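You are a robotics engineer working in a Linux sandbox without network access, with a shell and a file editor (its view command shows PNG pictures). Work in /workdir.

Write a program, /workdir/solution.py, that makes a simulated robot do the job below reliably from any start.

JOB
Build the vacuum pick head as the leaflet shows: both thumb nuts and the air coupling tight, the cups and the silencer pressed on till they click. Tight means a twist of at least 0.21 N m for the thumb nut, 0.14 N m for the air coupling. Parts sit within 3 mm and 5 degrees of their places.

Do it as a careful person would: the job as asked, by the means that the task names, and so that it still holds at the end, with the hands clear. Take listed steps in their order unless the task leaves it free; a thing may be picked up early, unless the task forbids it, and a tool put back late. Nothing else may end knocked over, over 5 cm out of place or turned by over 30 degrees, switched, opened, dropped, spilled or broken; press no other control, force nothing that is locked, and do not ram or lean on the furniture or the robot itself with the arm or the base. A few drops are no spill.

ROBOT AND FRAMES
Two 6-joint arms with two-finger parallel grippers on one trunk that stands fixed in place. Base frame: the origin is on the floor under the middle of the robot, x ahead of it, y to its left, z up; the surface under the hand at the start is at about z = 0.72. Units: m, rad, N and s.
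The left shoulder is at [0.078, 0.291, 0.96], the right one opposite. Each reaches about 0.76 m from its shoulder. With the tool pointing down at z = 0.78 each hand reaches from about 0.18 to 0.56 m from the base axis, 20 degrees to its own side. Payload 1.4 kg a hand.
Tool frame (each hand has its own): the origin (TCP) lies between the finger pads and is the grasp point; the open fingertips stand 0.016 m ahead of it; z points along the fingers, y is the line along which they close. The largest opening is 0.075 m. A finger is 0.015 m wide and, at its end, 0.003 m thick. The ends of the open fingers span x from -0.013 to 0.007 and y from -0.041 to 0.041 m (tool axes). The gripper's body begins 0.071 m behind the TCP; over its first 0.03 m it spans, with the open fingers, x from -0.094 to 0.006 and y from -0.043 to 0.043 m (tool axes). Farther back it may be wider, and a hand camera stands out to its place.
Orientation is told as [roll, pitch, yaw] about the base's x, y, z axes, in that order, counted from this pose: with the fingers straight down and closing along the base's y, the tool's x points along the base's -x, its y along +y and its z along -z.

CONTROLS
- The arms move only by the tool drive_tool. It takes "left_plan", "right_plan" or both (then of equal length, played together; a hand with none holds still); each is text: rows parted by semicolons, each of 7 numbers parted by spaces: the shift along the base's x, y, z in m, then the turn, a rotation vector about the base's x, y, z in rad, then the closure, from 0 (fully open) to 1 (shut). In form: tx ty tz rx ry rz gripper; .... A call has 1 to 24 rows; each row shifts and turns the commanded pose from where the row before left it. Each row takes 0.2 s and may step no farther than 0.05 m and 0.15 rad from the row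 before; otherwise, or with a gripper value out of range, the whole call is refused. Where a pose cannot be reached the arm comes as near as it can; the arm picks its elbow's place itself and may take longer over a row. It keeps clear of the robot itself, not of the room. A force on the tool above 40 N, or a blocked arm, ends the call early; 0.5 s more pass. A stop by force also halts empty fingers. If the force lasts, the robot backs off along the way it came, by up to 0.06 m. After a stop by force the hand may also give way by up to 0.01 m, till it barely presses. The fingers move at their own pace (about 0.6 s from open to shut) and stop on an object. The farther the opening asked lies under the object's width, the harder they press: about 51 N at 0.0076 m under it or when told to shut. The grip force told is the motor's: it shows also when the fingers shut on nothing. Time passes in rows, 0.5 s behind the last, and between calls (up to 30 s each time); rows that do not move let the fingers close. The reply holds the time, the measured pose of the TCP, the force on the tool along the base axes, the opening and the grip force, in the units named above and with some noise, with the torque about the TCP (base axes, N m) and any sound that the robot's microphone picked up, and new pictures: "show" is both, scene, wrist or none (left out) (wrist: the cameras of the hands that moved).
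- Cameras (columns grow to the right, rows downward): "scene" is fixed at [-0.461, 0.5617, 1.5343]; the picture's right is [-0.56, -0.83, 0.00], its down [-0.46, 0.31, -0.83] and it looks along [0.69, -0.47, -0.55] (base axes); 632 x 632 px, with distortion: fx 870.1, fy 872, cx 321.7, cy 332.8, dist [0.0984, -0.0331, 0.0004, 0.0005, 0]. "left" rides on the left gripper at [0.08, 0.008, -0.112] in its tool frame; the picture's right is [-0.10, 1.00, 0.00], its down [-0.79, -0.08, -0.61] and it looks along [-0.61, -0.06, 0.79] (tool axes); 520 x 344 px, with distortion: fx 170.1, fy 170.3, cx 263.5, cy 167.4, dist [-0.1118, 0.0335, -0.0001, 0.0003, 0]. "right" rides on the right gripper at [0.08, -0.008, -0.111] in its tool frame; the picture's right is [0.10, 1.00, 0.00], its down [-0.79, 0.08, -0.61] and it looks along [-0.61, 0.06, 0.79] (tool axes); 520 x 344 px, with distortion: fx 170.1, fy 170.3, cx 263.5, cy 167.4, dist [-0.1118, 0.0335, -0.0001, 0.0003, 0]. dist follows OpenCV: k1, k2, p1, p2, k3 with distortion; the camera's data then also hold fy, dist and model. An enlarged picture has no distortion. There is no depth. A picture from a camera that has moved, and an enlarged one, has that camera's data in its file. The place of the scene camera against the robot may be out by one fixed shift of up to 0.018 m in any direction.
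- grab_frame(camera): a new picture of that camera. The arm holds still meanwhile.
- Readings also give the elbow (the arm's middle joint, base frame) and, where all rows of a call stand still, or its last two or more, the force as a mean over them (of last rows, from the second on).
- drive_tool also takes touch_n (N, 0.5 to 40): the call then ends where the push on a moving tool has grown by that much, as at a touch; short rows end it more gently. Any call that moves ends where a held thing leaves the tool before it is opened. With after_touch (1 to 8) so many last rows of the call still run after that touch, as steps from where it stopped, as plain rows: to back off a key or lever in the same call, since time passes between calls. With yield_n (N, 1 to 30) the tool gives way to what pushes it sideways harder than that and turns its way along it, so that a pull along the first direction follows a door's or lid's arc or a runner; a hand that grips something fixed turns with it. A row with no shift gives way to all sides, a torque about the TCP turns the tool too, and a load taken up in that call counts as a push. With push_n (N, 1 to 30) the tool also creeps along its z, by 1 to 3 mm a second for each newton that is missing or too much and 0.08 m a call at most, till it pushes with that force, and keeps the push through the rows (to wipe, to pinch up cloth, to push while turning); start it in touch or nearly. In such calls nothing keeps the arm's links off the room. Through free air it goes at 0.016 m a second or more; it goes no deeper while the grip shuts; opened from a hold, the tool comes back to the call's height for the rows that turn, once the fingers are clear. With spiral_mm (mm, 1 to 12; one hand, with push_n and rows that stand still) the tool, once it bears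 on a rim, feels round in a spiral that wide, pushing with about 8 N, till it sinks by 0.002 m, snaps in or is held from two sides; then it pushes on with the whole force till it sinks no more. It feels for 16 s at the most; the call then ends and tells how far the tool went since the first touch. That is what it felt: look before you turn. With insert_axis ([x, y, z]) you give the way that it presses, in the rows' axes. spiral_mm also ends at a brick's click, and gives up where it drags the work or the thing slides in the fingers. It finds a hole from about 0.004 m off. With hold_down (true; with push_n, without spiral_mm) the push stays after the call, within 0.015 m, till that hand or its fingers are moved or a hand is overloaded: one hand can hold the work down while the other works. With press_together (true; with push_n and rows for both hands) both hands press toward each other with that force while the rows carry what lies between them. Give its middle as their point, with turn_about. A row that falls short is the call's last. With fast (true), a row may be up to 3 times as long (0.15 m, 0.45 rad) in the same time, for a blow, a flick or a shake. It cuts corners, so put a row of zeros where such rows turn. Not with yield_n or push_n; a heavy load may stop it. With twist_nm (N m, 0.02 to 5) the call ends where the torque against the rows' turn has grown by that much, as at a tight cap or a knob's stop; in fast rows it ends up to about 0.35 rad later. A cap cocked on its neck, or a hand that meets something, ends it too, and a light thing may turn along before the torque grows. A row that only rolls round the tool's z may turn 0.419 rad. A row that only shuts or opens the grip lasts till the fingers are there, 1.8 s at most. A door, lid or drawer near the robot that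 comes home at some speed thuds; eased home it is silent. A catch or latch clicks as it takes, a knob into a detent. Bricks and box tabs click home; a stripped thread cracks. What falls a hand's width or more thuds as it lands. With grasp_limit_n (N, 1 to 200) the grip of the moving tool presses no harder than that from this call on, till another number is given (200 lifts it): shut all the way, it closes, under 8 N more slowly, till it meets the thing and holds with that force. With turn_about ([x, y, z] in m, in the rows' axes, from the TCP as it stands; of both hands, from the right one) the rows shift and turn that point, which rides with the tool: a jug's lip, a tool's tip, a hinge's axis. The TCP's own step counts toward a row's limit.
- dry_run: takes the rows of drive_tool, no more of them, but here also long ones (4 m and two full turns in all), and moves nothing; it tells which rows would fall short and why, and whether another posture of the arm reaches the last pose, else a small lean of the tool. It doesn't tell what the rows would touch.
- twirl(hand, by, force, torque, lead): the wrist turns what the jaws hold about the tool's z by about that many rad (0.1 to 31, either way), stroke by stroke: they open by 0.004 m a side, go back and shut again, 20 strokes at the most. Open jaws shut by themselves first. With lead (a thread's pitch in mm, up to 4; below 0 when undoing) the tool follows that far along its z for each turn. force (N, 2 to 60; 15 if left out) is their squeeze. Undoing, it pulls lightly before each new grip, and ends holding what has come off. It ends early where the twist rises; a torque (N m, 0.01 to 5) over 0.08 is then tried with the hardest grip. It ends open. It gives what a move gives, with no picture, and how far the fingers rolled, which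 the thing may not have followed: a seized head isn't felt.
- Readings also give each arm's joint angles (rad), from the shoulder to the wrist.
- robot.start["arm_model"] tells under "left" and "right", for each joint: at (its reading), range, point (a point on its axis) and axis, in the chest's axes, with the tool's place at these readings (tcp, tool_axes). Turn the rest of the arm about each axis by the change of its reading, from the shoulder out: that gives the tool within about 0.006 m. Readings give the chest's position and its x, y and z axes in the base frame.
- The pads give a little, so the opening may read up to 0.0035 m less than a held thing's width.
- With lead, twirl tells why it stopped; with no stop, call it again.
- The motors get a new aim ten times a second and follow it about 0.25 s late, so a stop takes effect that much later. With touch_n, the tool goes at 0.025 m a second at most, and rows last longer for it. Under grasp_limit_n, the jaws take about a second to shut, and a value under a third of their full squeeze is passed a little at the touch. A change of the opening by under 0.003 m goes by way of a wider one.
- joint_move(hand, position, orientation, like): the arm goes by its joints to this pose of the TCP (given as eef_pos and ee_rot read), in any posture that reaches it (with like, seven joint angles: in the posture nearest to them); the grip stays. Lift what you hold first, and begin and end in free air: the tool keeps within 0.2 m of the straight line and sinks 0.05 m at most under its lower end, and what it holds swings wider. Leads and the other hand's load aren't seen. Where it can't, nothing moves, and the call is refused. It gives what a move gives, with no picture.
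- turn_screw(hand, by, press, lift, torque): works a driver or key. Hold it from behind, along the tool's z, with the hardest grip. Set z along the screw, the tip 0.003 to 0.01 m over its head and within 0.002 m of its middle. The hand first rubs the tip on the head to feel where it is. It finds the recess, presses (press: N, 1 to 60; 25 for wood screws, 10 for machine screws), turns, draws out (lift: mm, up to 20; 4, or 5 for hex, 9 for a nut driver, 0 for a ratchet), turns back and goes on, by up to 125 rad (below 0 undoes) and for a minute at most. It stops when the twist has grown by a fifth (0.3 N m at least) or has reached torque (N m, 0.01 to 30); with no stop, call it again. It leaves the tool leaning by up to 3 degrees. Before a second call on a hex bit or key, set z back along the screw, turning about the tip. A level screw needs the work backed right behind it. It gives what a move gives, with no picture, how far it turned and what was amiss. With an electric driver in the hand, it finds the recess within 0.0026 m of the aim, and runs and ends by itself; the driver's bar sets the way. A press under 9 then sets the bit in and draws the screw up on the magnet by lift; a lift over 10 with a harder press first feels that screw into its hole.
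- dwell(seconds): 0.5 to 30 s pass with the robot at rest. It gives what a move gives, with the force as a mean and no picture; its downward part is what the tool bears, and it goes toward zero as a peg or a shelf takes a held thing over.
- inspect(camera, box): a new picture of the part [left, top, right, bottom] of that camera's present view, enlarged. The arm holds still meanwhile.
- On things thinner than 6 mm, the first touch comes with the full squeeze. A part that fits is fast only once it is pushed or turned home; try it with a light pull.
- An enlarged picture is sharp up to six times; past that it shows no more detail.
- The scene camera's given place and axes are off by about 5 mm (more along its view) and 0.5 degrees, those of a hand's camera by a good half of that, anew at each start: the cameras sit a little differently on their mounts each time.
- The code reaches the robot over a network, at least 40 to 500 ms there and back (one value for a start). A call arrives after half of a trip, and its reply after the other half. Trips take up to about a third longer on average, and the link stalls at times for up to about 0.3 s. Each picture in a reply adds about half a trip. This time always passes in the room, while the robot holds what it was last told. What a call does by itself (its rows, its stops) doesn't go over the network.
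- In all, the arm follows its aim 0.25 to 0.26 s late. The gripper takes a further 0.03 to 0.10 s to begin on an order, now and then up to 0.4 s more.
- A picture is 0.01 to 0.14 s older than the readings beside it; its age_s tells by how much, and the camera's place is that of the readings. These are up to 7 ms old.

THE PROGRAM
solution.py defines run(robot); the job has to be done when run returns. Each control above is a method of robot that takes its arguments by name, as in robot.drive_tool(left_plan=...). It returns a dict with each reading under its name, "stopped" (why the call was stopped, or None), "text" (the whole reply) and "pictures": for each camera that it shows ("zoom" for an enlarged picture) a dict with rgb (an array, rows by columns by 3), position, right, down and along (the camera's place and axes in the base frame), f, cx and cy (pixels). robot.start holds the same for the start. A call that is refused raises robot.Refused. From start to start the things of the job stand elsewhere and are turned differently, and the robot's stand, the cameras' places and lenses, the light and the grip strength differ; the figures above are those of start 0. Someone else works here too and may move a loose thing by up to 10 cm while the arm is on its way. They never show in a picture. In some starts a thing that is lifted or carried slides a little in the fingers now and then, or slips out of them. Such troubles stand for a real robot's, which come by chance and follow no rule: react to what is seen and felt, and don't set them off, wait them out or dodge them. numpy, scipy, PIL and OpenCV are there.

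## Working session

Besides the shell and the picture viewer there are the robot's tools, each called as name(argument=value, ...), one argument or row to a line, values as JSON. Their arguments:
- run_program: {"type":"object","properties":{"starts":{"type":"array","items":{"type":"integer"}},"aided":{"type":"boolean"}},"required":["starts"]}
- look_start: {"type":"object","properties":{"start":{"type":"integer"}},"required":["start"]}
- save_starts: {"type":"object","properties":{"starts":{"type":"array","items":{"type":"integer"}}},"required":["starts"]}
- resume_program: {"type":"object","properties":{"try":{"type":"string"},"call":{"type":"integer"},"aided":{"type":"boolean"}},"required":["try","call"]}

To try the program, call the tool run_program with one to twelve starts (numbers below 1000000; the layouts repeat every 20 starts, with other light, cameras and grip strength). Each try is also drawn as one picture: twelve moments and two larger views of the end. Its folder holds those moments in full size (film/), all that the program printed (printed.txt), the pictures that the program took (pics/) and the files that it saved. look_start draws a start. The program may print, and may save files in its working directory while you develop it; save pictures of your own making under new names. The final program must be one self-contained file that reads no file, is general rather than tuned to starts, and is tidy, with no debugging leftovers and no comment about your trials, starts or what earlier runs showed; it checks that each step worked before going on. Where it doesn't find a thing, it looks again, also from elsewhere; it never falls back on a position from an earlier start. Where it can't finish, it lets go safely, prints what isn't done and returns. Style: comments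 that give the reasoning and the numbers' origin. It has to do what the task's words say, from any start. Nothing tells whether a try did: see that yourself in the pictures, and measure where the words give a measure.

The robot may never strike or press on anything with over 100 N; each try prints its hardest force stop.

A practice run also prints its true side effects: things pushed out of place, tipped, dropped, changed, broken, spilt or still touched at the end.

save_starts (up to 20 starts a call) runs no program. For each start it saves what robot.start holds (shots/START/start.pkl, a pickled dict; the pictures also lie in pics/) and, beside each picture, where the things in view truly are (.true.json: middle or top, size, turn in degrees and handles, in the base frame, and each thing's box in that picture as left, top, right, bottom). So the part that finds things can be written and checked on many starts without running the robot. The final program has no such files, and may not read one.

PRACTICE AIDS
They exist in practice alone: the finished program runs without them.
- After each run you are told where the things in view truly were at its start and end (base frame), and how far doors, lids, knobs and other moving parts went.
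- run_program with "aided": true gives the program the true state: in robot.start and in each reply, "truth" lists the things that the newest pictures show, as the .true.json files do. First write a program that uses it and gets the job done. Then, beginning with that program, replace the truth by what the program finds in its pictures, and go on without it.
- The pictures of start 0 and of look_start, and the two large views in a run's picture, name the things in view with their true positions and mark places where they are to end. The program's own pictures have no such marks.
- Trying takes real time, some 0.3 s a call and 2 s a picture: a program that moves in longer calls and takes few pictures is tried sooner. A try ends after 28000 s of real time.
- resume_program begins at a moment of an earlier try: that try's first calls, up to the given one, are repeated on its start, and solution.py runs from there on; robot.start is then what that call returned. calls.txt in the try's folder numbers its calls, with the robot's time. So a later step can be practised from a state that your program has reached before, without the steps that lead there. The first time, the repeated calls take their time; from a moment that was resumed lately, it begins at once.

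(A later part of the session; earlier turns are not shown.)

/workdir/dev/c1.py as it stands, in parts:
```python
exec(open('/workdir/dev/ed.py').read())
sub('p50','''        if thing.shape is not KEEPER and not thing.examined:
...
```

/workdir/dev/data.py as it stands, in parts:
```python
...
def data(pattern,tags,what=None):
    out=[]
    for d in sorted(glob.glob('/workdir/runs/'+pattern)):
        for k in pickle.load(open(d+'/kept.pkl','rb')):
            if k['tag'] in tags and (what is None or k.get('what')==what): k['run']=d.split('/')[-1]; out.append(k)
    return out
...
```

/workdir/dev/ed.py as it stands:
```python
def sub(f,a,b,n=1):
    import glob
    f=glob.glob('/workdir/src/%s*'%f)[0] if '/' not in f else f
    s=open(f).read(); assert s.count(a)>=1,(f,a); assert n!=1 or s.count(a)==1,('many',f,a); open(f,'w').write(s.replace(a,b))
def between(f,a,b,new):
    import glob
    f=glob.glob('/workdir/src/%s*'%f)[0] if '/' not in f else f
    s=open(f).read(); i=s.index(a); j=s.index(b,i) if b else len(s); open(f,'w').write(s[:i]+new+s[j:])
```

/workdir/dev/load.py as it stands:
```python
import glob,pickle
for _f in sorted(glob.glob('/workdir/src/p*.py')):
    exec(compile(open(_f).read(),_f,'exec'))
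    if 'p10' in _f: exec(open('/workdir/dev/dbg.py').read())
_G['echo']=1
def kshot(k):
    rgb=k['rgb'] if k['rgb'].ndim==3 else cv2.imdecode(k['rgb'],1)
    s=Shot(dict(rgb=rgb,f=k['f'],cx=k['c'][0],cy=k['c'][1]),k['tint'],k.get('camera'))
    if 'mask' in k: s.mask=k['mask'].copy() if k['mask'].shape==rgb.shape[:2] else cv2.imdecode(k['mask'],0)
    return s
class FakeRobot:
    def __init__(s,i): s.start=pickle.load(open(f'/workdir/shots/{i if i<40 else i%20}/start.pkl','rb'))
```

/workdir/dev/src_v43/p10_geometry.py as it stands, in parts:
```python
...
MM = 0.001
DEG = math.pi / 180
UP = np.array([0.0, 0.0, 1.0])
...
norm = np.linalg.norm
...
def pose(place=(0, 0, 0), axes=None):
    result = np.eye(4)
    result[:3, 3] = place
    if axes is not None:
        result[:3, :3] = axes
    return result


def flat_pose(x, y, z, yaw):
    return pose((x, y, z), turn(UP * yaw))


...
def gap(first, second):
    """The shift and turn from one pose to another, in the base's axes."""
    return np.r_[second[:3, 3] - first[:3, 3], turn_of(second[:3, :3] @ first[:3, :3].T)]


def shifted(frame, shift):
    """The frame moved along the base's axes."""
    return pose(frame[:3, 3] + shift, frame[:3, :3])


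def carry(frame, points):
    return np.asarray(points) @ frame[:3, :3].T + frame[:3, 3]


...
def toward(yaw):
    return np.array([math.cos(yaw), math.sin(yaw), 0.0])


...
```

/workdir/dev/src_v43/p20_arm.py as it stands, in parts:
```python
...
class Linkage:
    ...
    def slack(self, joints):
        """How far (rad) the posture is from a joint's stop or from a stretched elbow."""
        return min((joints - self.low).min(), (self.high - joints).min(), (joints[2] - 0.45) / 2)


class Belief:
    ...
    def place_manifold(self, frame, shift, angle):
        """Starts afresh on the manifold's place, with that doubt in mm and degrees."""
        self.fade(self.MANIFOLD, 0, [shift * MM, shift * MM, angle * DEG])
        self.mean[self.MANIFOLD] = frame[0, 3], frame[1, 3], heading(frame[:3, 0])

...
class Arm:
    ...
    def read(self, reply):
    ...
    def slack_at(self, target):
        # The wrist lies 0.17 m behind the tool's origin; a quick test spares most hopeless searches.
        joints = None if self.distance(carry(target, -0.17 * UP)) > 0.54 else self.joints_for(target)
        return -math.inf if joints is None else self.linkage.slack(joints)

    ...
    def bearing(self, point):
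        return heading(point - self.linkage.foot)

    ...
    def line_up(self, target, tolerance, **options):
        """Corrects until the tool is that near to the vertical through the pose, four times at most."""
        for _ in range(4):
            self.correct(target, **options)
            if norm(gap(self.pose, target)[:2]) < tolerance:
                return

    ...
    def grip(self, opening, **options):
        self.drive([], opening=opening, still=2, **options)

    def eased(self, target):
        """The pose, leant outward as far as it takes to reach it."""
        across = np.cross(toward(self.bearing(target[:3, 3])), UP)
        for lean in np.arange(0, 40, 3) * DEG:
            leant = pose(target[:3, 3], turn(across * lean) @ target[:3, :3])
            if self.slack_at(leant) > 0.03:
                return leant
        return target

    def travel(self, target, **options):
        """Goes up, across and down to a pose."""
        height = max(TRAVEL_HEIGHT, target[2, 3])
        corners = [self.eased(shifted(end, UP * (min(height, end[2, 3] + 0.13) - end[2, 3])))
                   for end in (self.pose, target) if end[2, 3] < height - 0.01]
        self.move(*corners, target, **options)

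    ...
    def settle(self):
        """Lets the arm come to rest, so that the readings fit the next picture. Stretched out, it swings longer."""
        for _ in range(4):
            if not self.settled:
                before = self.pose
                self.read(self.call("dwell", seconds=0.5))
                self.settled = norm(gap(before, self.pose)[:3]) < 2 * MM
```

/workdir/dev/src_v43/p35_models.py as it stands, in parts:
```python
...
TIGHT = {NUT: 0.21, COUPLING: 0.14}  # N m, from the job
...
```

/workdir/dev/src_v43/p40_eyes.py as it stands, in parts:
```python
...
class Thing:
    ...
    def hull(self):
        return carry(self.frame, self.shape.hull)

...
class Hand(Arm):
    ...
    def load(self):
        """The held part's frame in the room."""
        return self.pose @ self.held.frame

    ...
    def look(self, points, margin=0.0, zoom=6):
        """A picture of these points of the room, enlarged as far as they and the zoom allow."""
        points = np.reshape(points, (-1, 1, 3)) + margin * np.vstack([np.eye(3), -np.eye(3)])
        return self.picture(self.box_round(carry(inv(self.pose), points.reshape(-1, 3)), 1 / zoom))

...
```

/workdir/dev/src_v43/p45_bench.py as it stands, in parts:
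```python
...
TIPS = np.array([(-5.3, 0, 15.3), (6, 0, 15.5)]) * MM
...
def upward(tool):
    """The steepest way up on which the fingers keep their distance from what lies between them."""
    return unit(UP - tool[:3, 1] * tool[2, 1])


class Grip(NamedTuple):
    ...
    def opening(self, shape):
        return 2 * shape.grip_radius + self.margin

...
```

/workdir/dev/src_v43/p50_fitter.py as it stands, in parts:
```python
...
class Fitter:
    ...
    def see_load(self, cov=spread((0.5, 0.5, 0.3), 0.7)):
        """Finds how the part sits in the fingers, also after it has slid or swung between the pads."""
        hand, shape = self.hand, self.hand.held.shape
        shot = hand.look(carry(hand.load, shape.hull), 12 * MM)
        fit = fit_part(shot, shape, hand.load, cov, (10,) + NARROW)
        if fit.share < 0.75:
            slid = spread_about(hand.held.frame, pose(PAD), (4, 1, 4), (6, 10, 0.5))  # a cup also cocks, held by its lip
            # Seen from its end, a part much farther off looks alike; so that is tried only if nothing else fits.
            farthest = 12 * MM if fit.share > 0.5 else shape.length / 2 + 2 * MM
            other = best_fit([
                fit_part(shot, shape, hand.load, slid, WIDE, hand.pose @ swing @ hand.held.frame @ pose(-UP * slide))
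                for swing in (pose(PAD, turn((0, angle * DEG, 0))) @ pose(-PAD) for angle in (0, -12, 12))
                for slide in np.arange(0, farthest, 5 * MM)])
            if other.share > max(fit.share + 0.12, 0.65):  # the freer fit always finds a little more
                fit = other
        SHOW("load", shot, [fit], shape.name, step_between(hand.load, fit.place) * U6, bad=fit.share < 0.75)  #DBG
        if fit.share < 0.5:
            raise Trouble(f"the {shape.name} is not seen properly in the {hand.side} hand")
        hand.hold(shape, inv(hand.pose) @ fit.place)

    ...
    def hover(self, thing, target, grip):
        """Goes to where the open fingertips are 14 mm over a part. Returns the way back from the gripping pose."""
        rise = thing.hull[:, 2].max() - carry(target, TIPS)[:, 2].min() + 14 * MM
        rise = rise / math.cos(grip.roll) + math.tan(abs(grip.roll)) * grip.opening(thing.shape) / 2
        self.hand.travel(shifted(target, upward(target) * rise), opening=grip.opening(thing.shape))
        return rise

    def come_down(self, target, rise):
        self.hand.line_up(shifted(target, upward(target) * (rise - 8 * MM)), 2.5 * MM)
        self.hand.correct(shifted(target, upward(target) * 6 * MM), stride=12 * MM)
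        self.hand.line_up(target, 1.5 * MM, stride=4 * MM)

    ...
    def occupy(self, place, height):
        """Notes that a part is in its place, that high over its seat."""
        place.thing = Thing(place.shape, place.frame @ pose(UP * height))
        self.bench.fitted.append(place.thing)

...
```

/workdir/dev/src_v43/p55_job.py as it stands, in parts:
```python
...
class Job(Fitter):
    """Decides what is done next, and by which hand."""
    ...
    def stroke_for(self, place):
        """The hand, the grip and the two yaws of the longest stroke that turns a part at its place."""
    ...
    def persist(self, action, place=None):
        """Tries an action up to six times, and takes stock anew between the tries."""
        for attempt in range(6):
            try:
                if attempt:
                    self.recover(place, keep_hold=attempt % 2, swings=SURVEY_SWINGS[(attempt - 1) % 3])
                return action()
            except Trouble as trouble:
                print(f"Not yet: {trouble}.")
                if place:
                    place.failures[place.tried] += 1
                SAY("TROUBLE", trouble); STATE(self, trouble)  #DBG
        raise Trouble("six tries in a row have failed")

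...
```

View /workdir/view/o.jpg

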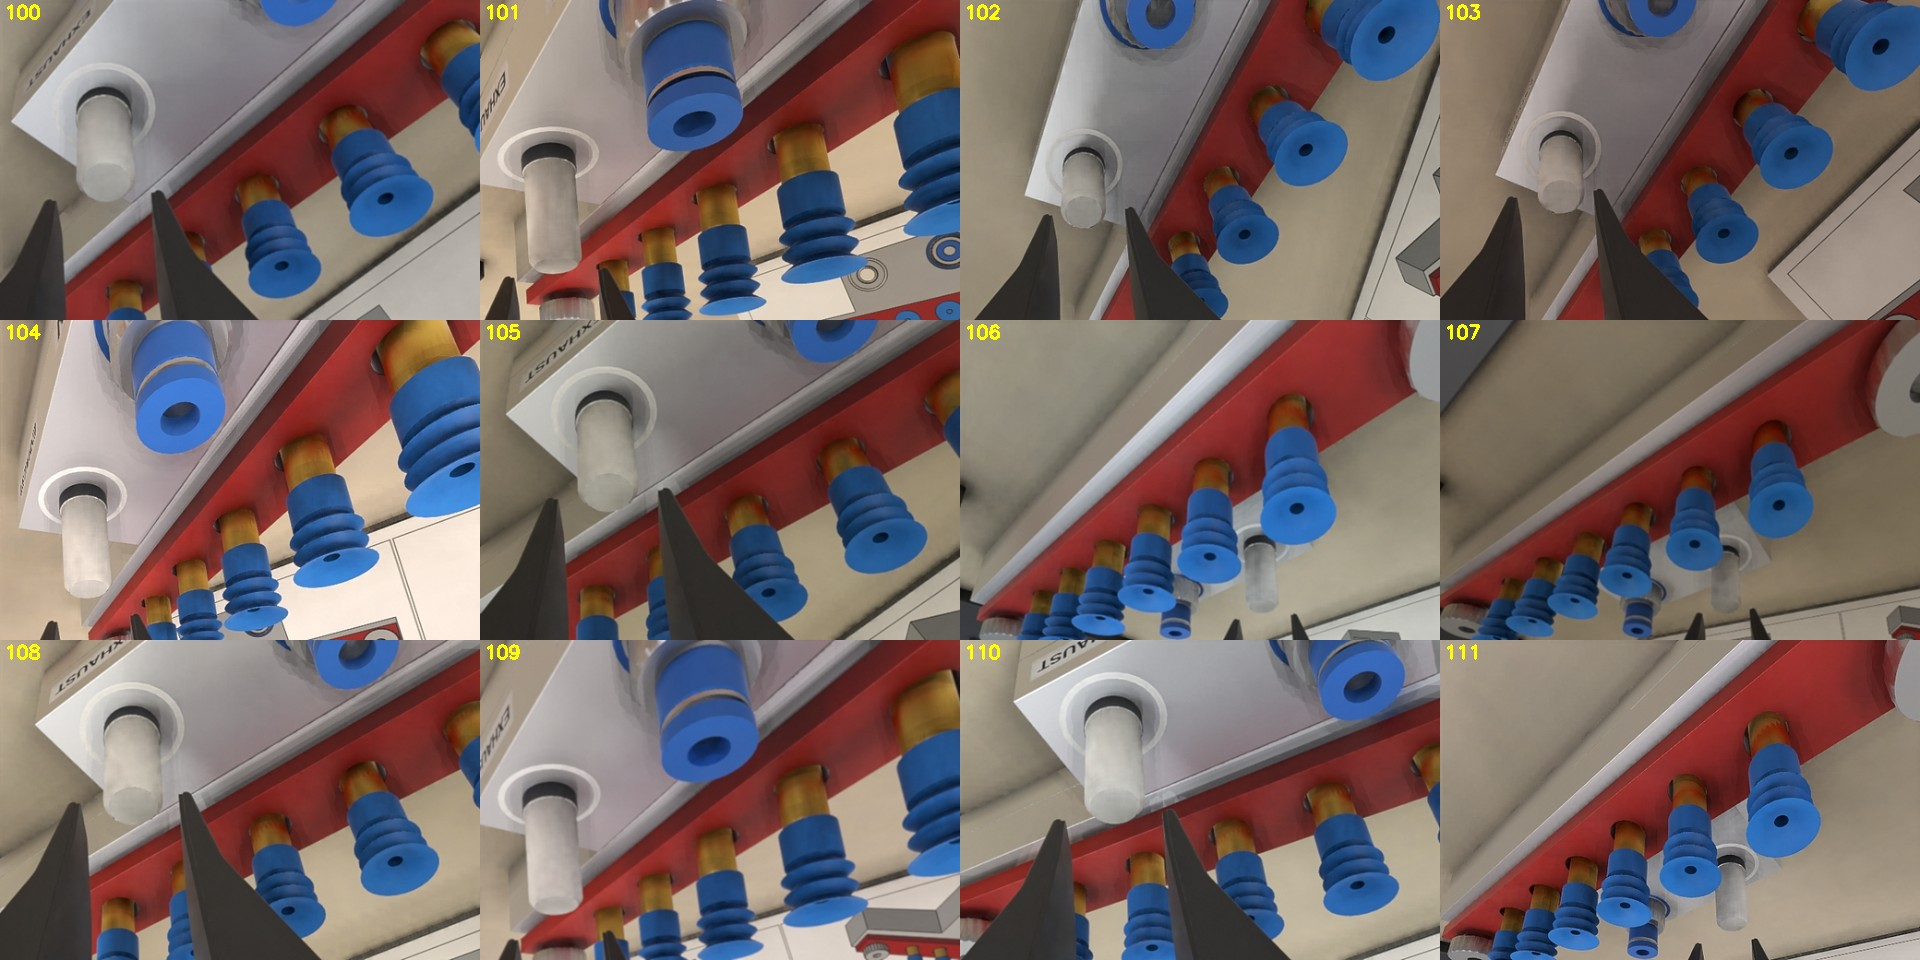

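View /workdir/view/o2.jpg

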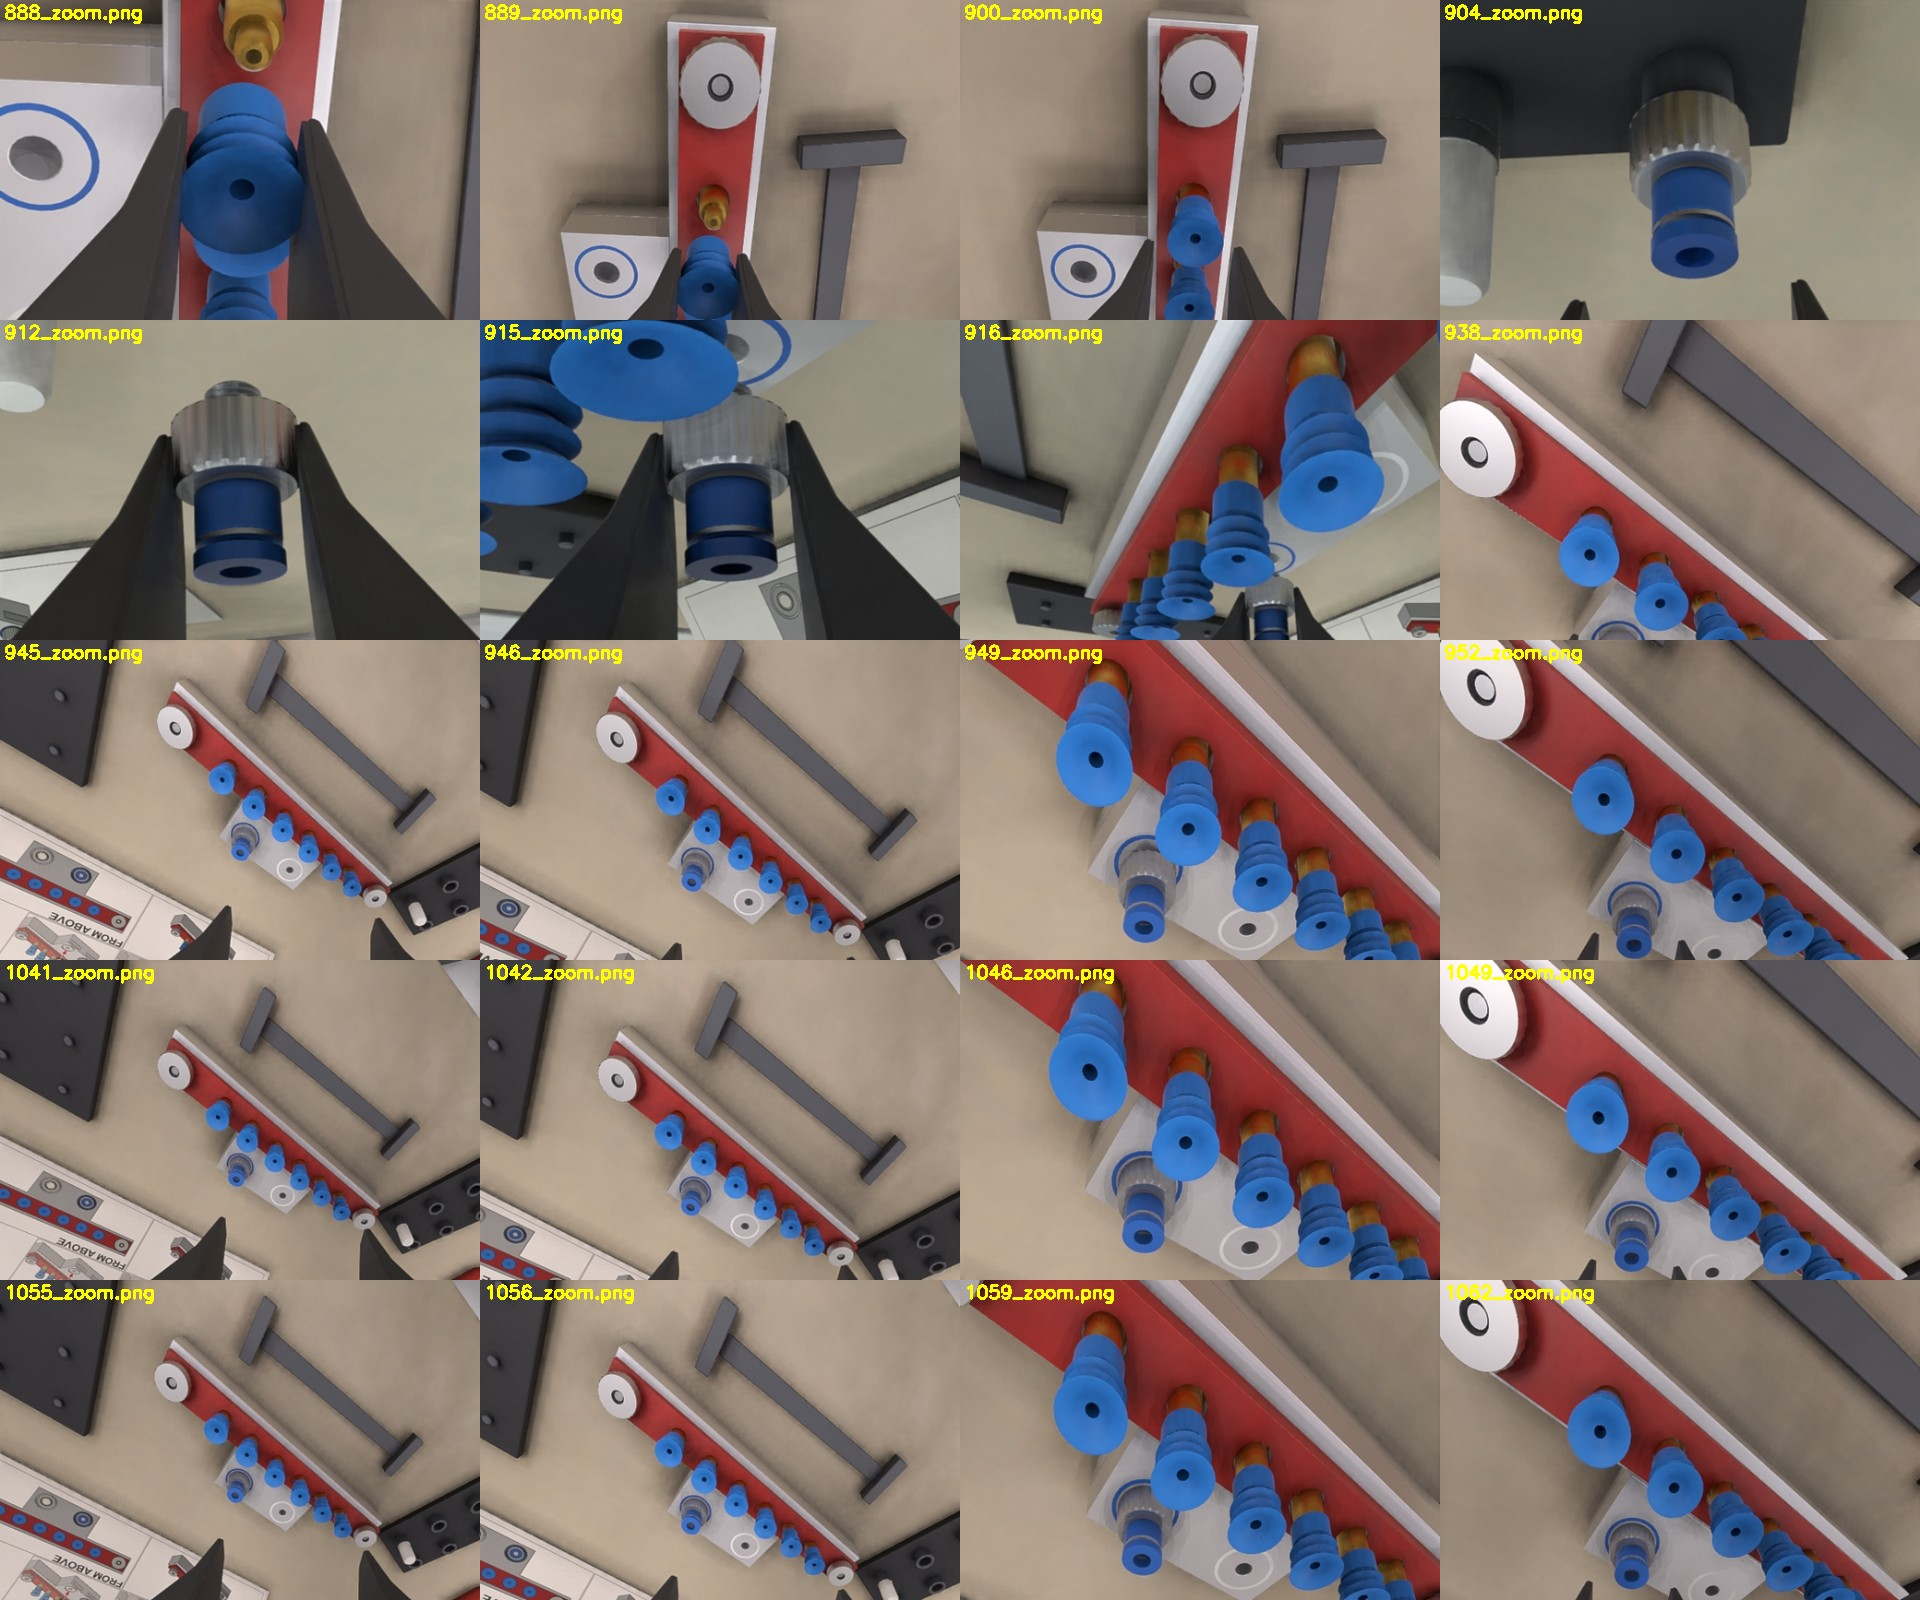

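View /workdir/view/o3.jpg

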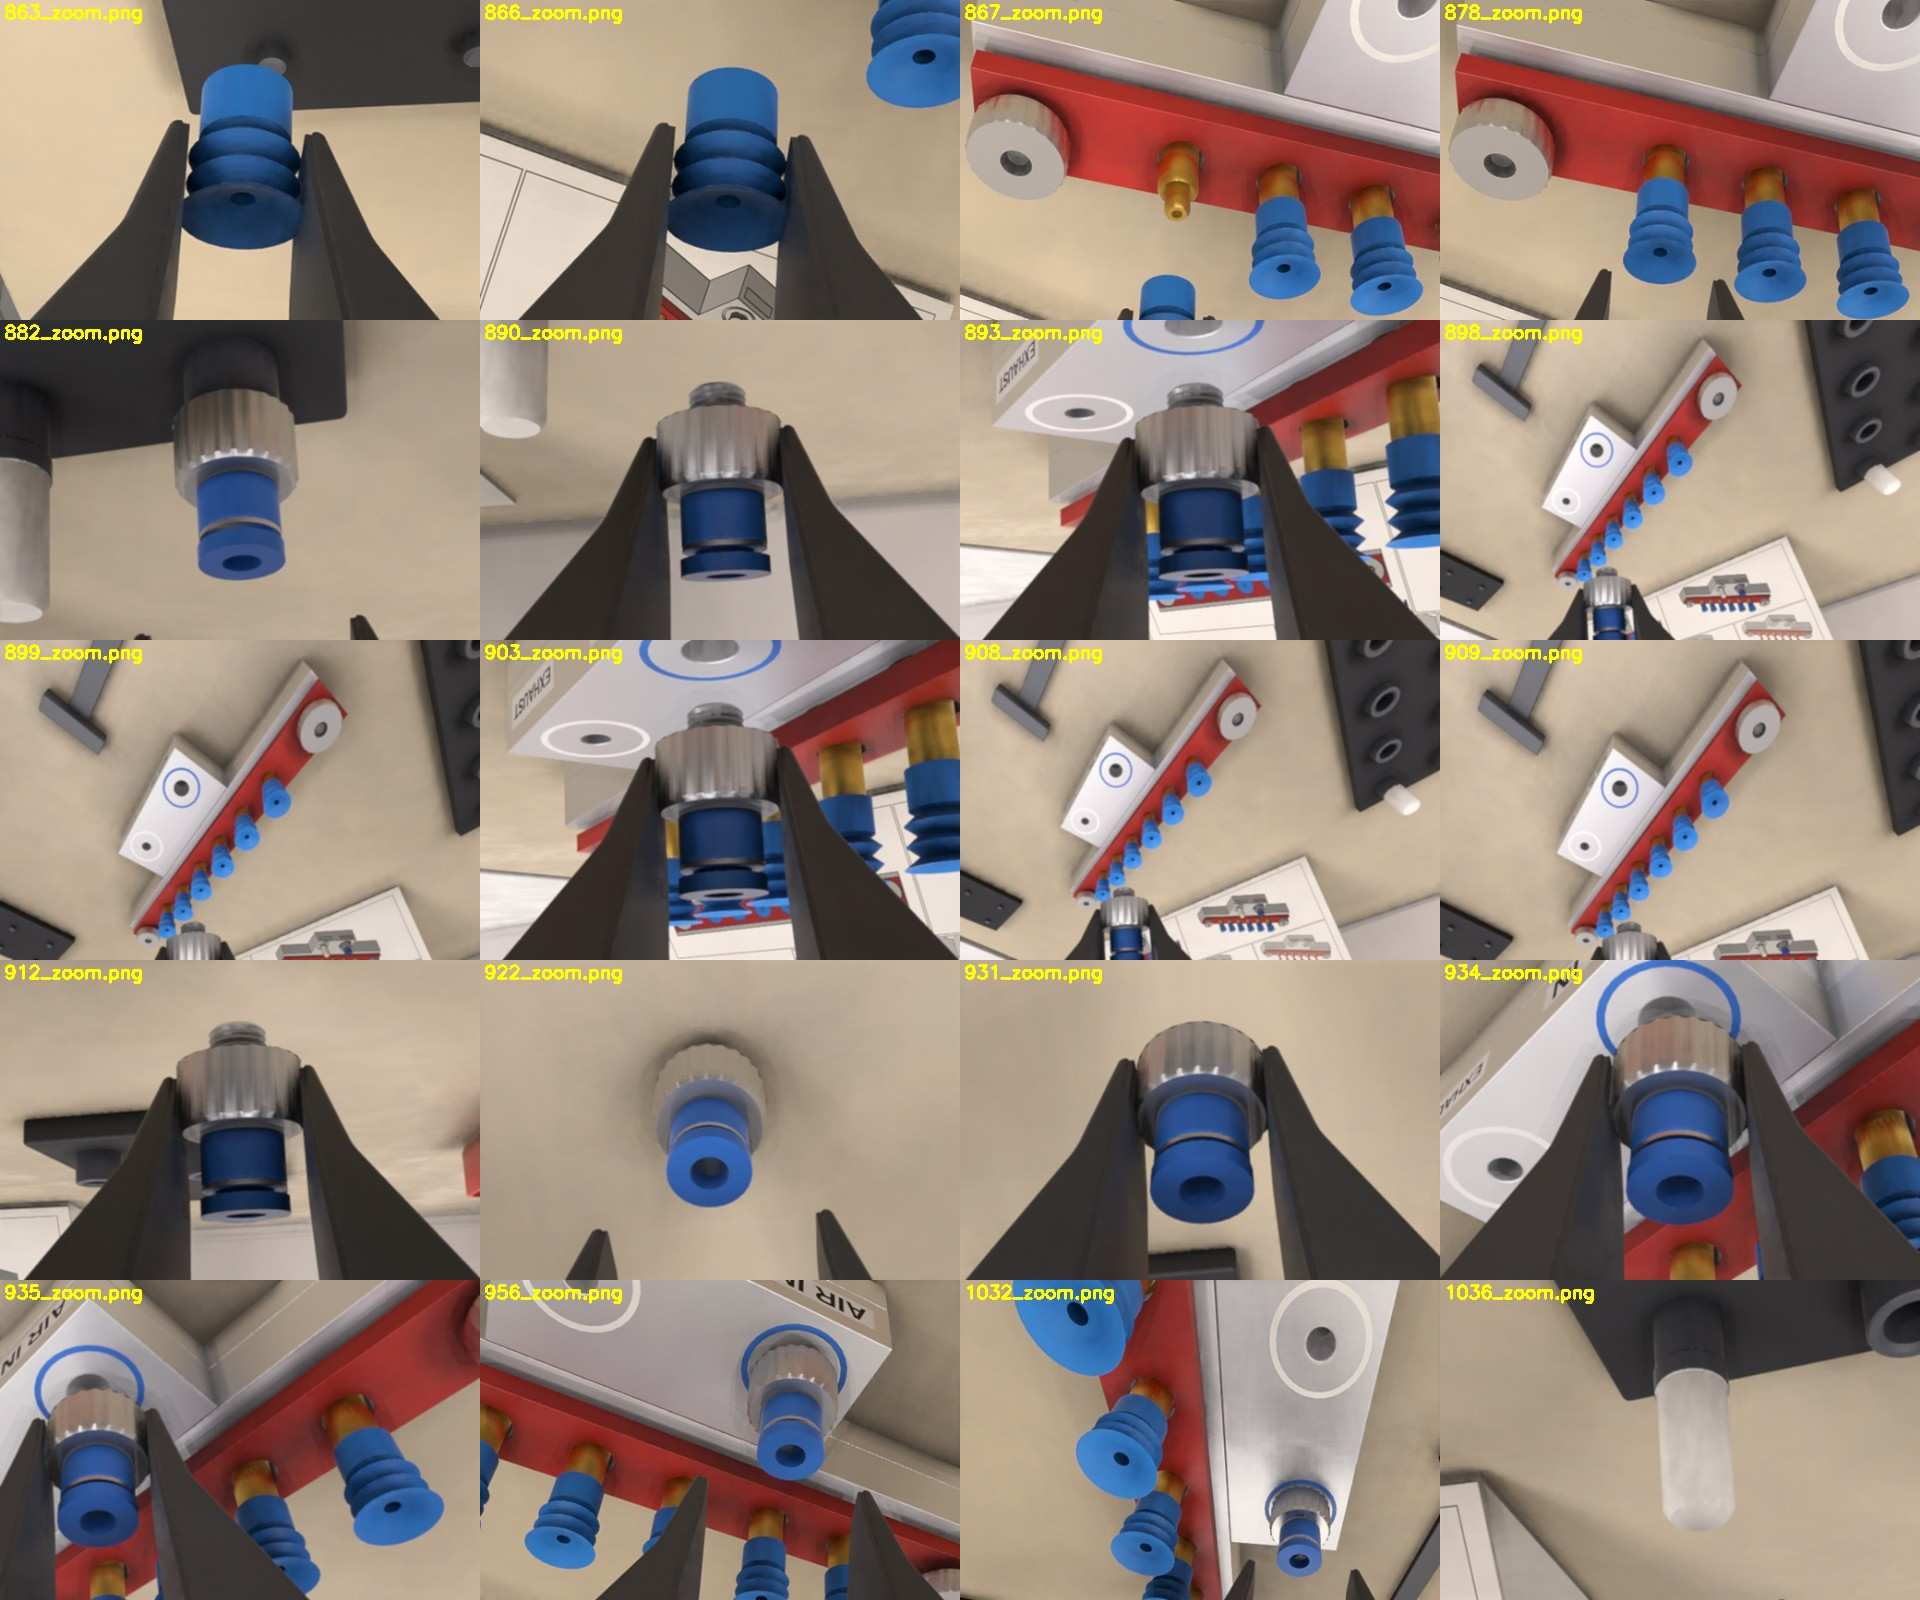

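```bash
cd /workdir && cat runs/048_start106/pics/938_zoom.json; echo; cat runs/048_start106/pics/952_zoom.json; echo; ls runs/048_start106/pics | grep -v zoom
```

```text
{"position": [0.4445, -0.1348, 0.913], "right": [-0.5204, 0.8533, -0.0346], "down": [0.5891, 0.388, 0.7088], "along": [0.6181, 0.3485, -0.7046], "f": 362.6, "cx": 194.9, "cy": 392.3, "age_s": 0.029}
{"position": [0.4485, -0.1316, 0.9168], "right": [-0.5171, 0.8553, -0.035], "down": [0.5525, 0.3648, 0.7495], "along": [0.6537, 0.3681, -0.6611], "f": 352.5, "cx": 215.6, "cy": 368.0, "age_s": 0.018}
000_left.json
000_left.png
000_right.json
000_right.png
000_scene.json
000_scene.png
010_right.json
010_right.png
044_left.json
044_left.png
```

```bash
cd /workdir && cat > dev/n49.py <<'E'
import pickle,json,glob,numpy as np,cv2,os
np.set_printoptions(suppress=True,precision=3,linewidth=200)
d='runs/047_start84'
L=pickle.load(open(d+'/log.pkl','rb'))
P=sorted(glob.glob(d+'/pics/*_zoom.json'),key=lambda f:int(os.path.basename(f).split('_')[0]))
I=[l for l in L if l['name']=='inspect']; print(len(P),len(I))
W={s:json.load(open(d+'/pics/000_%s.json'%s)) for s in ('left','right')}
print(W['left'])
for l,p in list(zip(I,P))[::6]:
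    z=json.load(open(p)); w=W[l['side']]; b=np.array(l['args']['box'],float); h,wd=cv2.imread(p[:-4]+'png').shape[:2]
    K=np.array([[w['f'],0,w['cx']],[0,w['fy'],w['cy']],[0,0,1]])
    und=lambda q: cv2.undistortPoints(np.array(q,float).reshape(-1,1,2),K,np.array(w['dist'])).reshape(-1,2)
    c=(b[:2]+b[2:])/2
    got=np.r_[-z['cx'],-z['cy'],wd-z['cx'],h-z['cy']]/z['f']
    mid=und([(b[0],c[1]),(c[0],b[1]),(b[2],c[1]),(c[0],b[3])])
    print(b,(wd,h),'got',got,'centre',(got[:2]+got[2:])/2-und(c)[0],'size',(got[2:]-got[:2])*w['f']/(b[2:]-b[:2]),'corners',got-und(b).ravel(),'mids',got-mid[[0,1,2,3],[0,1,0,1]])
E
python3 dev/n49.py
```

```text
132 132
{'position': [0.201, 0.4452, 1.0621], 'right': [0.0981, 0.9952, 0.0072], 'down': [0.7908, -0.0824, 0.6066], 'along': [0.6042, -0.0538, -0.795], 'f': 170.1, 'cx': 263.5, 'cy': 167.4, 'fy': 170.3, 'dist': [-0.1118, 0.0335, -0.0001, 0.0003, 0], 'model': 'radial', 'age_s': 0.037}
[185. 112. 341. 215.] (520, 347) got [-0.478 -0.34   0.471  0.293] centre [-0.    -0.001] size [1.035 1.046] corners [ 0.    -0.004  0.001  0.005] mids [-0.005 -0.011  0.005  0.011]
[183.   0. 428. 162.] (520, 347) got [-0.521 -1.085  1.063 -0.027] centre [ 0.015 -0.031] size [1.1  1.11] corners [ 0.    -0.003  0.01   0.007] mids [-0.023 -0.009 -0.     0.004]
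[186. 112. 342. 215.] (520, 347) got [-0.471 -0.34   0.478  0.293] centre [ 0.    -0.001] size [1.035 1.046] corners [ 0.    -0.004  0.002  0.004] mids [-0.005 -0.011  0.006  0.011]
[153.  10. 373. 156.] (520, 347) got [-0.718 -1.018  0.71  -0.066] centre [-0.001 -0.033] size [1.104 1.11 ] corners [-0.001  0.001  0.037  0.004] mids [-0.022 -0.016  0.022  0.001]
[153.  10. 373. 156.] (520, 347) got [-0.718 -1.018  0.71  -0.066] centre [-0.001 -0.033] size [1.104 1.11 ] corners [-0.001  0.001  0.037  0.004] mids [-0.022 -0.016  0.022  0.001]
[153.  10. 373. 156.] (520, 347) got [-0.718 -1.018  0.71  -0.066] centre [-0.001 -0.033] size [1.104 1.11 ] corners [-0.001  0.001  0.037  0.004] mids [-0.022 -0.016  0.022  0.001]
[170.  16. 389. 161.] (520, 347) got [-0.603 -0.98   0.813 -0.035] centre [ 0.008 -0.033] size [1.1   1.109] corners [ 0.001 -0.004  0.032  0.004] mids [-0.022 -0.019  0.018  0.002]
[178.  29. 379. 161.] (520, 347) got [-0.548 -0.895  0.745 -0.033] centre [ 0.009 -0.03 ] size [1.094 1.112] corners [ 0.    -0.01   0.032  0.007] mids [-0.021 -0.026  0.02   0.005]
[123.   0. 520. 262.] (520, 347) got [-0.917 -1.079  1.615  0.61 ] centre [ 0.002 -0.017] size [1.085 1.097] corners [-0.008  0.001  0.033  0.027] mids [-0.027 -0.001  0.009  0.029]
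[212.  79. 316. 148.] (520, 347) got [-0.316 -0.54   0.322 -0.114] centre [ 0.    -0.007] size [1.044 1.05 ] corners [-0.001  0.     0.01   0.002] mids [-0.007 -0.005  0.007  0.001]
[211.  93. 315. 162.] (520, 347) got [-0.318 -0.451  0.312 -0.031] centre [-0.    -0.005] size [1.032 1.038] corners [ 0.    -0.001  0.006  0.001] mids [-0.005 -0.005  0.005  0.001]
[101.   0. 460. 236.] (520, 347) got [-1.049 -1.088  1.273  0.461] centre [ 0.011 -0.021] size [1.1   1.117] corners [-0.006 -0.017  0.001  0.017] mids [-0.003 -0.015  0.001  0.05 ]
[213. 125. 300. 183.] (520, 347) got [-0.302 -0.253  0.217  0.093] centre [-0.001 -0.001] size [1.015 1.016] corners [ 0.    -0.     0.002  0.001] mids [-0.002 -0.003  0.002  0.001]
[206.  97. 310. 166.] (520, 347) got [-0.349 -0.427  0.281 -0.007] centre [-0.001 -0.005] size [1.03  1.036] corners [ 0.    -0.001  0.005  0.001] mids [-0.005 -0.006  0.004  0.001]
[203. 106. 341. 197.] (520, 347) got [-0.366 -0.377  0.472  0.182] centre [ 0.003 -0.004] size [1.033 1.045] corners [ 0.    -0.006  0.005  0.004] mids [-0.004 -0.011  0.006  0.008]
[173.  48. 356. 169.] (520, 347) got [-0.574 -0.761  0.587  0.015] centre [ 0.    -0.023] size [1.08 1.09] corners [ 0.    -0.004  0.026  0.005] mids [-0.018 -0.022  0.019  0.005]
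[160.   0. 454. 194.] (520, 347) got [-0.671 -1.09   1.233  0.181] centre [ 0.019 -0.031] size [1.102 1.114] corners [ 0.001 -0.006  0.     0.008] mids [-0.026 -0.014 -0.     0.023]
[207. 102. 311. 170.] (520, 347) got [-0.342 -0.399  0.286  0.02 ] centre [-0.001 -0.004] size [1.027 1.048] corners [ 0.    -0.004  0.005  0.005] mids [-0.004 -0.009  0.004  0.005]
[207.  96. 311. 164.] (520, 347) got [-0.343 -0.436  0.287 -0.016] centre [-0.001 -0.005] size [1.03  1.051] corners [ 0.    -0.003  0.005  0.004] mids [-0.004 -0.008  0.004  0.004]
[207. 101. 311. 170.] (520, 347) got [-0.342 -0.402  0.286  0.017] centre [-0.001 -0.005] size [1.028 1.034] corners [-0.    -0.001  0.005  0.002] mids [-0.004 -0.006  0.004  0.002]
[212. 125. 318. 194.] (520, 347) got [-0.308 -0.259  0.326  0.165] centre [ 0.    -0.001] size [1.018 1.044] corners [-0.    -0.006  0.002  0.006] mids [-0.002 -0.008  0.002  0.008]
[207.  73. 312. 142.] (520, 347) got [-0.348 -0.58   0.297 -0.149] centre [-0.001 -0.008] size [1.045 1.061] corners [0.    0.    0.009 0.002] mids [-0.007 -0.006  0.006  0.   ]
```

```bash
cd /workdir && for r in 042 043 044 046 047 048; do for d in runs/${r}_*; do grep -h "Not yet" $d/printed.txt | sed -E 's/ at [+-][0-9]+ mm along the manifold//; s/\[.*\]//' | sort | uniq -c | sed "s|^|${d#runs/} |" | cut -c1-130; done; done; python3 - <<'E'
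exec(open('/workdir/dev/data.py').read())
for what in ('coupling','cup','stem','nut','silencer','keeper'):
  for tag in ('load','seat','part'):
    s=np.array([k['share'] for k in data('04[3467]_*',(tag,),what)])
    print(what,tag,len(s),np.percentile(s,[0,1,3,10,50]).round(2))
E
```

```text
042_start46       1 Not yet: the manifold is not where it was.
042_start54       1 Not yet: the cup is not seen properly in the right hand.
042_start54       1 Not yet: the cup is not seen there.
042_start54       1 Not yet: the keeper has slipped out of the right hand.
042_start54       1 Not yet: the right hand cannot reach .
042_start58       1 Not yet: the nut has slipped out of the right hand.
043_start64       2 Not yet: the stem is not seen properly in the left hand.
043_start68       3 Not yet: no nut is found within reach.
043_start68       2 Not yet: the nut has slipped out of the right hand.
043_start68       1 Not yet: the right hand cannot reach .
043_start69       5 Not yet: the left hand cannot reach .
043_start69       1 Not yet: the left hand was stopped: stopped in row 1 (left hand): the force on the tool passed its limit at 40
043_start71       6 Not yet: no silencer is found within reach.
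044_start79       1 Not yet: the silencer is not seen there.
046_start84       1 Not yet: the left hand was stopped: stopped in row 3 (left hand): the held thing left the tool; the commanded 
046_start84       7 Not yet: the manifold is not where it was.
046_start99       1 Not yet: the silencer is not seen properly in the left hand.
047_start99       1 Not yet: the silencer stands 5 mm too high.
048_start106       1 Not yet: the coupling is not between the fingers.
048_start106       1 Not yet: the coupling is not seen there.
048_start106       1 Not yet: the right hand cannot reach .
048_start106       1 Not yet: the stem has slipped out of the left hand.
048_start109       2 Not yet: the coupling is not seen properly in the left hand.
048_start109       1 Not yet: the cup has not clicked.
coupling load 73 [0.54 0.62 0.73 0.8  0.92]
coupling seat 70 [0.84 0.85 0.88 0.9  0.94]
coupling part 36 [0.75 0.75 0.75 0.77 0.83]
cup load 424 [0.62 0.69 0.75 0.79 0.93]
cup seat 210 [0.85 0.89 0.9  0.92 0.96]
cup part 212 [0.85 0.89 0.9  0.92 0.96]
stem load 475 [0.25 0.68 0.71 0.77 0.9 ]
stem seat 228 [0.77 0.79 0.8  0.81 0.99]
stem part 240 [0.49 0.67 0.77 0.82 0.89]
nut load 163 [0.77 0.79 0.81 0.85 0.94]
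nut seat 156 [0.1  0.13 0.5  0.83 0.9 ]
nut part 83 [0.56 0.66 0.78 0.83 0.89]
silencer load 83 [0.42 0.62 0.69 0.78 0.87]
silencer seat 43 [0.09 0.09 0.09 0.13 0.86]
silencer part 41 [0.69 0.7  0.71 0.73 0.8 ]
keeper load 97 [0.85 0.89 0.9  0.92 0.98]
keeper seat 37 [0.98 0.98 0.98 0.98 0.99]
keeper part 43 [0.94 0.94 0.94 0.96 0.97]
```

```bash
cd /workdir && python3 - <<'E'
exec(open('dev/ed.py').read())
sub('p40','''        """A picture of these points of the room, enlarged as far as they and the zoom allow."""
''','''        """A picture of these points of the room, enlarged as far as they and the zoom allow."""
        self.settle()
''')
sub('p50','''        hand, shape = self.hand, self.hand.held.shape
        shot = hand.look(carry(hand.load, shape.hull), 12 * MM)
''','''        hand, shape = self.hand, self.hand.held.shape
        hand.settle()
        shot = hand.look(carry(hand.load, shape.hull), 12 * MM)
''')
sub('p55','''Tries an action up to six times''','''Tries an action up to nine times''')
sub('p55','''for attempt in range(6):''','''for attempt in range(9):''')
sub('p55','''six tries in a row''','''nine tries in a row''')
sub('p20','''    def eased(self, target):
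        """The pose, leant outward as far as it takes to reach it."""''','''    def eased(self, target, slack=0.03):
        """The pose, leant outward as far as it takes to reach it with that slack."""''')
sub('p20','''            if self.slack_at(leant) > 0.03:''','''            if self.slack_at(leant) > slack:''')
sub('p50','''        self.hand.travel(shifted(target, upward(target) * rise), opening=grip.opening(thing.shape))''',
 '''        self.hand.travel(self.hand.eased(shifted(target, upward(target) * rise), 0), opening=grip.opening(thing.shape))''')
sub('p50','''        self.hand.line_up(shifted(target, upward(target) * (rise - 8 * MM)), 2.5 * MM)''',
 '''        self.hand.line_up(self.hand.eased(shifted(target, upward(target) * (rise - 8 * MM)), 0), 2.5 * MM)''')
E
cat > dev/n50.py <<'E'
exec(open('/workdir/dev/data.py').read())
# how far would easing lean the tool at the hover of each stroke, if the manifold is believed up to 5 mm farther off?
import json
for i in range(20):
    R=FakeRobot(i); J=Job(R)
    t=[t for f in glob.glob(f'shots/{i}/pics/*.true.json') for t in (lambda j: j if isinstance(j,list) else j.get('things',[]))(json.load(open(f))) if 'manifold' in t['name']][0]
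    yaw=t['yaw']*DEG; c=np.array(t['centre'])
    F=flat_pose(*c,yaw)@pose((0,0.026,0))
    if c[0]>.525: F=shifted(F,(-min(.035,c[0]-.512),0,0))
    J.belief.place_manifold(F,1,1); out=[]
    for p in J.places:
        J.occupy(p,0)
        if p.shape in TIGHT:
            try: hand,grip,yaws=J.stroke_for(p)
            except Trouble: out.append('none'); continue
            seat=J.seat(p); seat.frame=shifted(seat.frame,UP*(p.depth-3*MM)); T=grip.pose(seat,np.mean(yaws))
            rise=seat.hull[:,2].max()-carry(T,TIPS)[:,2].min()+14*MM
            T=shifted(T,UP*rise); T2=shifted(T,toward(hand.bearing(T[:3,3]))*5*MM)
            out.append('%s lean%d rise%d slack%.2f ease%d/%d'%(p.shape.name[0],grip.lean/DEG+.1,rise*1e3,hand.slack_at(T),*[norm(gap(x,hand.eased(x,0))[3:])/DEG+.1 for x in (T,T2)]))
    print(i,' | '.join(out))
E
python3 dev/n50.py
```

```text
0 n lean0 rise25 slack0.34 ease0/0 | n lean0 rise25 slack0.42 ease0/0 | c lean16 rise42 slack0.49 ease0/0
1 n lean16 rise25 slack0.24 ease0/0 | n lean16 rise25 slack0.19 ease0/0 | c lean16 rise42 slack0.30 ease0/0
2 n lean0 rise25 slack0.22 ease0/0 | n lean0 rise25 slack0.47 ease0/0 | c lean16 rise42 slack0.36 ease0/0
3 n lean0 rise25 slack0.14 ease0/0 | n lean0 rise25 slack0.30 ease0/0 | c lean16 rise42 slack0.25 ease0/0
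4 n lean0 rise25 slack0.15 ease0/0 | n lean8 rise24 slack0.17 ease0/0 | c lean16 rise42 slack0.54 ease0/0
5 n lean0 rise25 slack0.16 ease0/0 | n lean0 rise25 slack0.51 ease0/0 | c lean16 rise42 slack0.50 ease0/0
6 n lean0 rise25 slack0.32 ease0/0 | n lean8 rise24 slack0.18 ease0/0 | c lean16 rise42 slack0.24 ease0/0
7 n lean0 rise25 slack0.24 ease0/0 | n lean0 rise25 slack0.13 ease0/0 | c lean24 rise42 slack0.30 ease0/0
8 n lean8 rise24 slack0.26 ease0/0 | n lean0 rise25 slack0.21 ease0/0 | c lean16 rise42 slack0.25 ease0/0
9 n lean0 rise25 slack0.10 ease0/0 | n lean32 rise25 slack0.45 ease0/0 | c lean16 rise42 slack0.26 ease0/0
10 n lean8 rise24 slack0.11 ease0/0 | n lean16 rise25 slack0.26 ease0/0 | c lean16 rise42 slack0.45 ease0/0
11 n lean32 rise25 slack0.45 ease0/0 | n lean0 rise25 slack0.26 ease0/0 | none
12 n lean24 rise25 slack0.27 ease0/0 | n lean16 rise25 slack0.20 ease0/0 | c lean16 rise42 slack0.27 ease0/0
13 n lean0 rise25 slack0.33 ease0/0 | n lean0 rise25 slack0.37 ease0/0 | c lean16 rise42 slack0.19 ease0/0
14 n lean0 rise25 slack0.26 ease0/0 | n lean0 rise25 slack0.17 ease0/0 | c lean16 rise42 slack0.26 ease0/0
15 n lean16 rise25 slack0.25 ease0/0 | n lean0 rise25 slack0.20 ease0/0 | c lean16 rise42 slack0.40 ease0/0
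16 n lean0 rise25 slack0.33 ease0/0 | n lean8 rise24 slack0.16 ease0/0 | c lean16 rise42 slack0.36 ease0/0
17 n lean0 rise25 slack0.24 ease0/0 | n lean0 rise25 slack0.17 ease0/0 | c lean16 rise42 slack0.19 ease0/0
18 n lean8 rise24 slack0.27 ease0/0 | n lean0 rise25 slack0.03 ease0/3 | c lean16 rise42 slack0.59 ease0/0
19 n lean8 rise24 slack0.13 ease0/0 | n lean24 rise25 slack0.34 ease0/0 | c lean16 rise42 slack0.42 ease0/0
```

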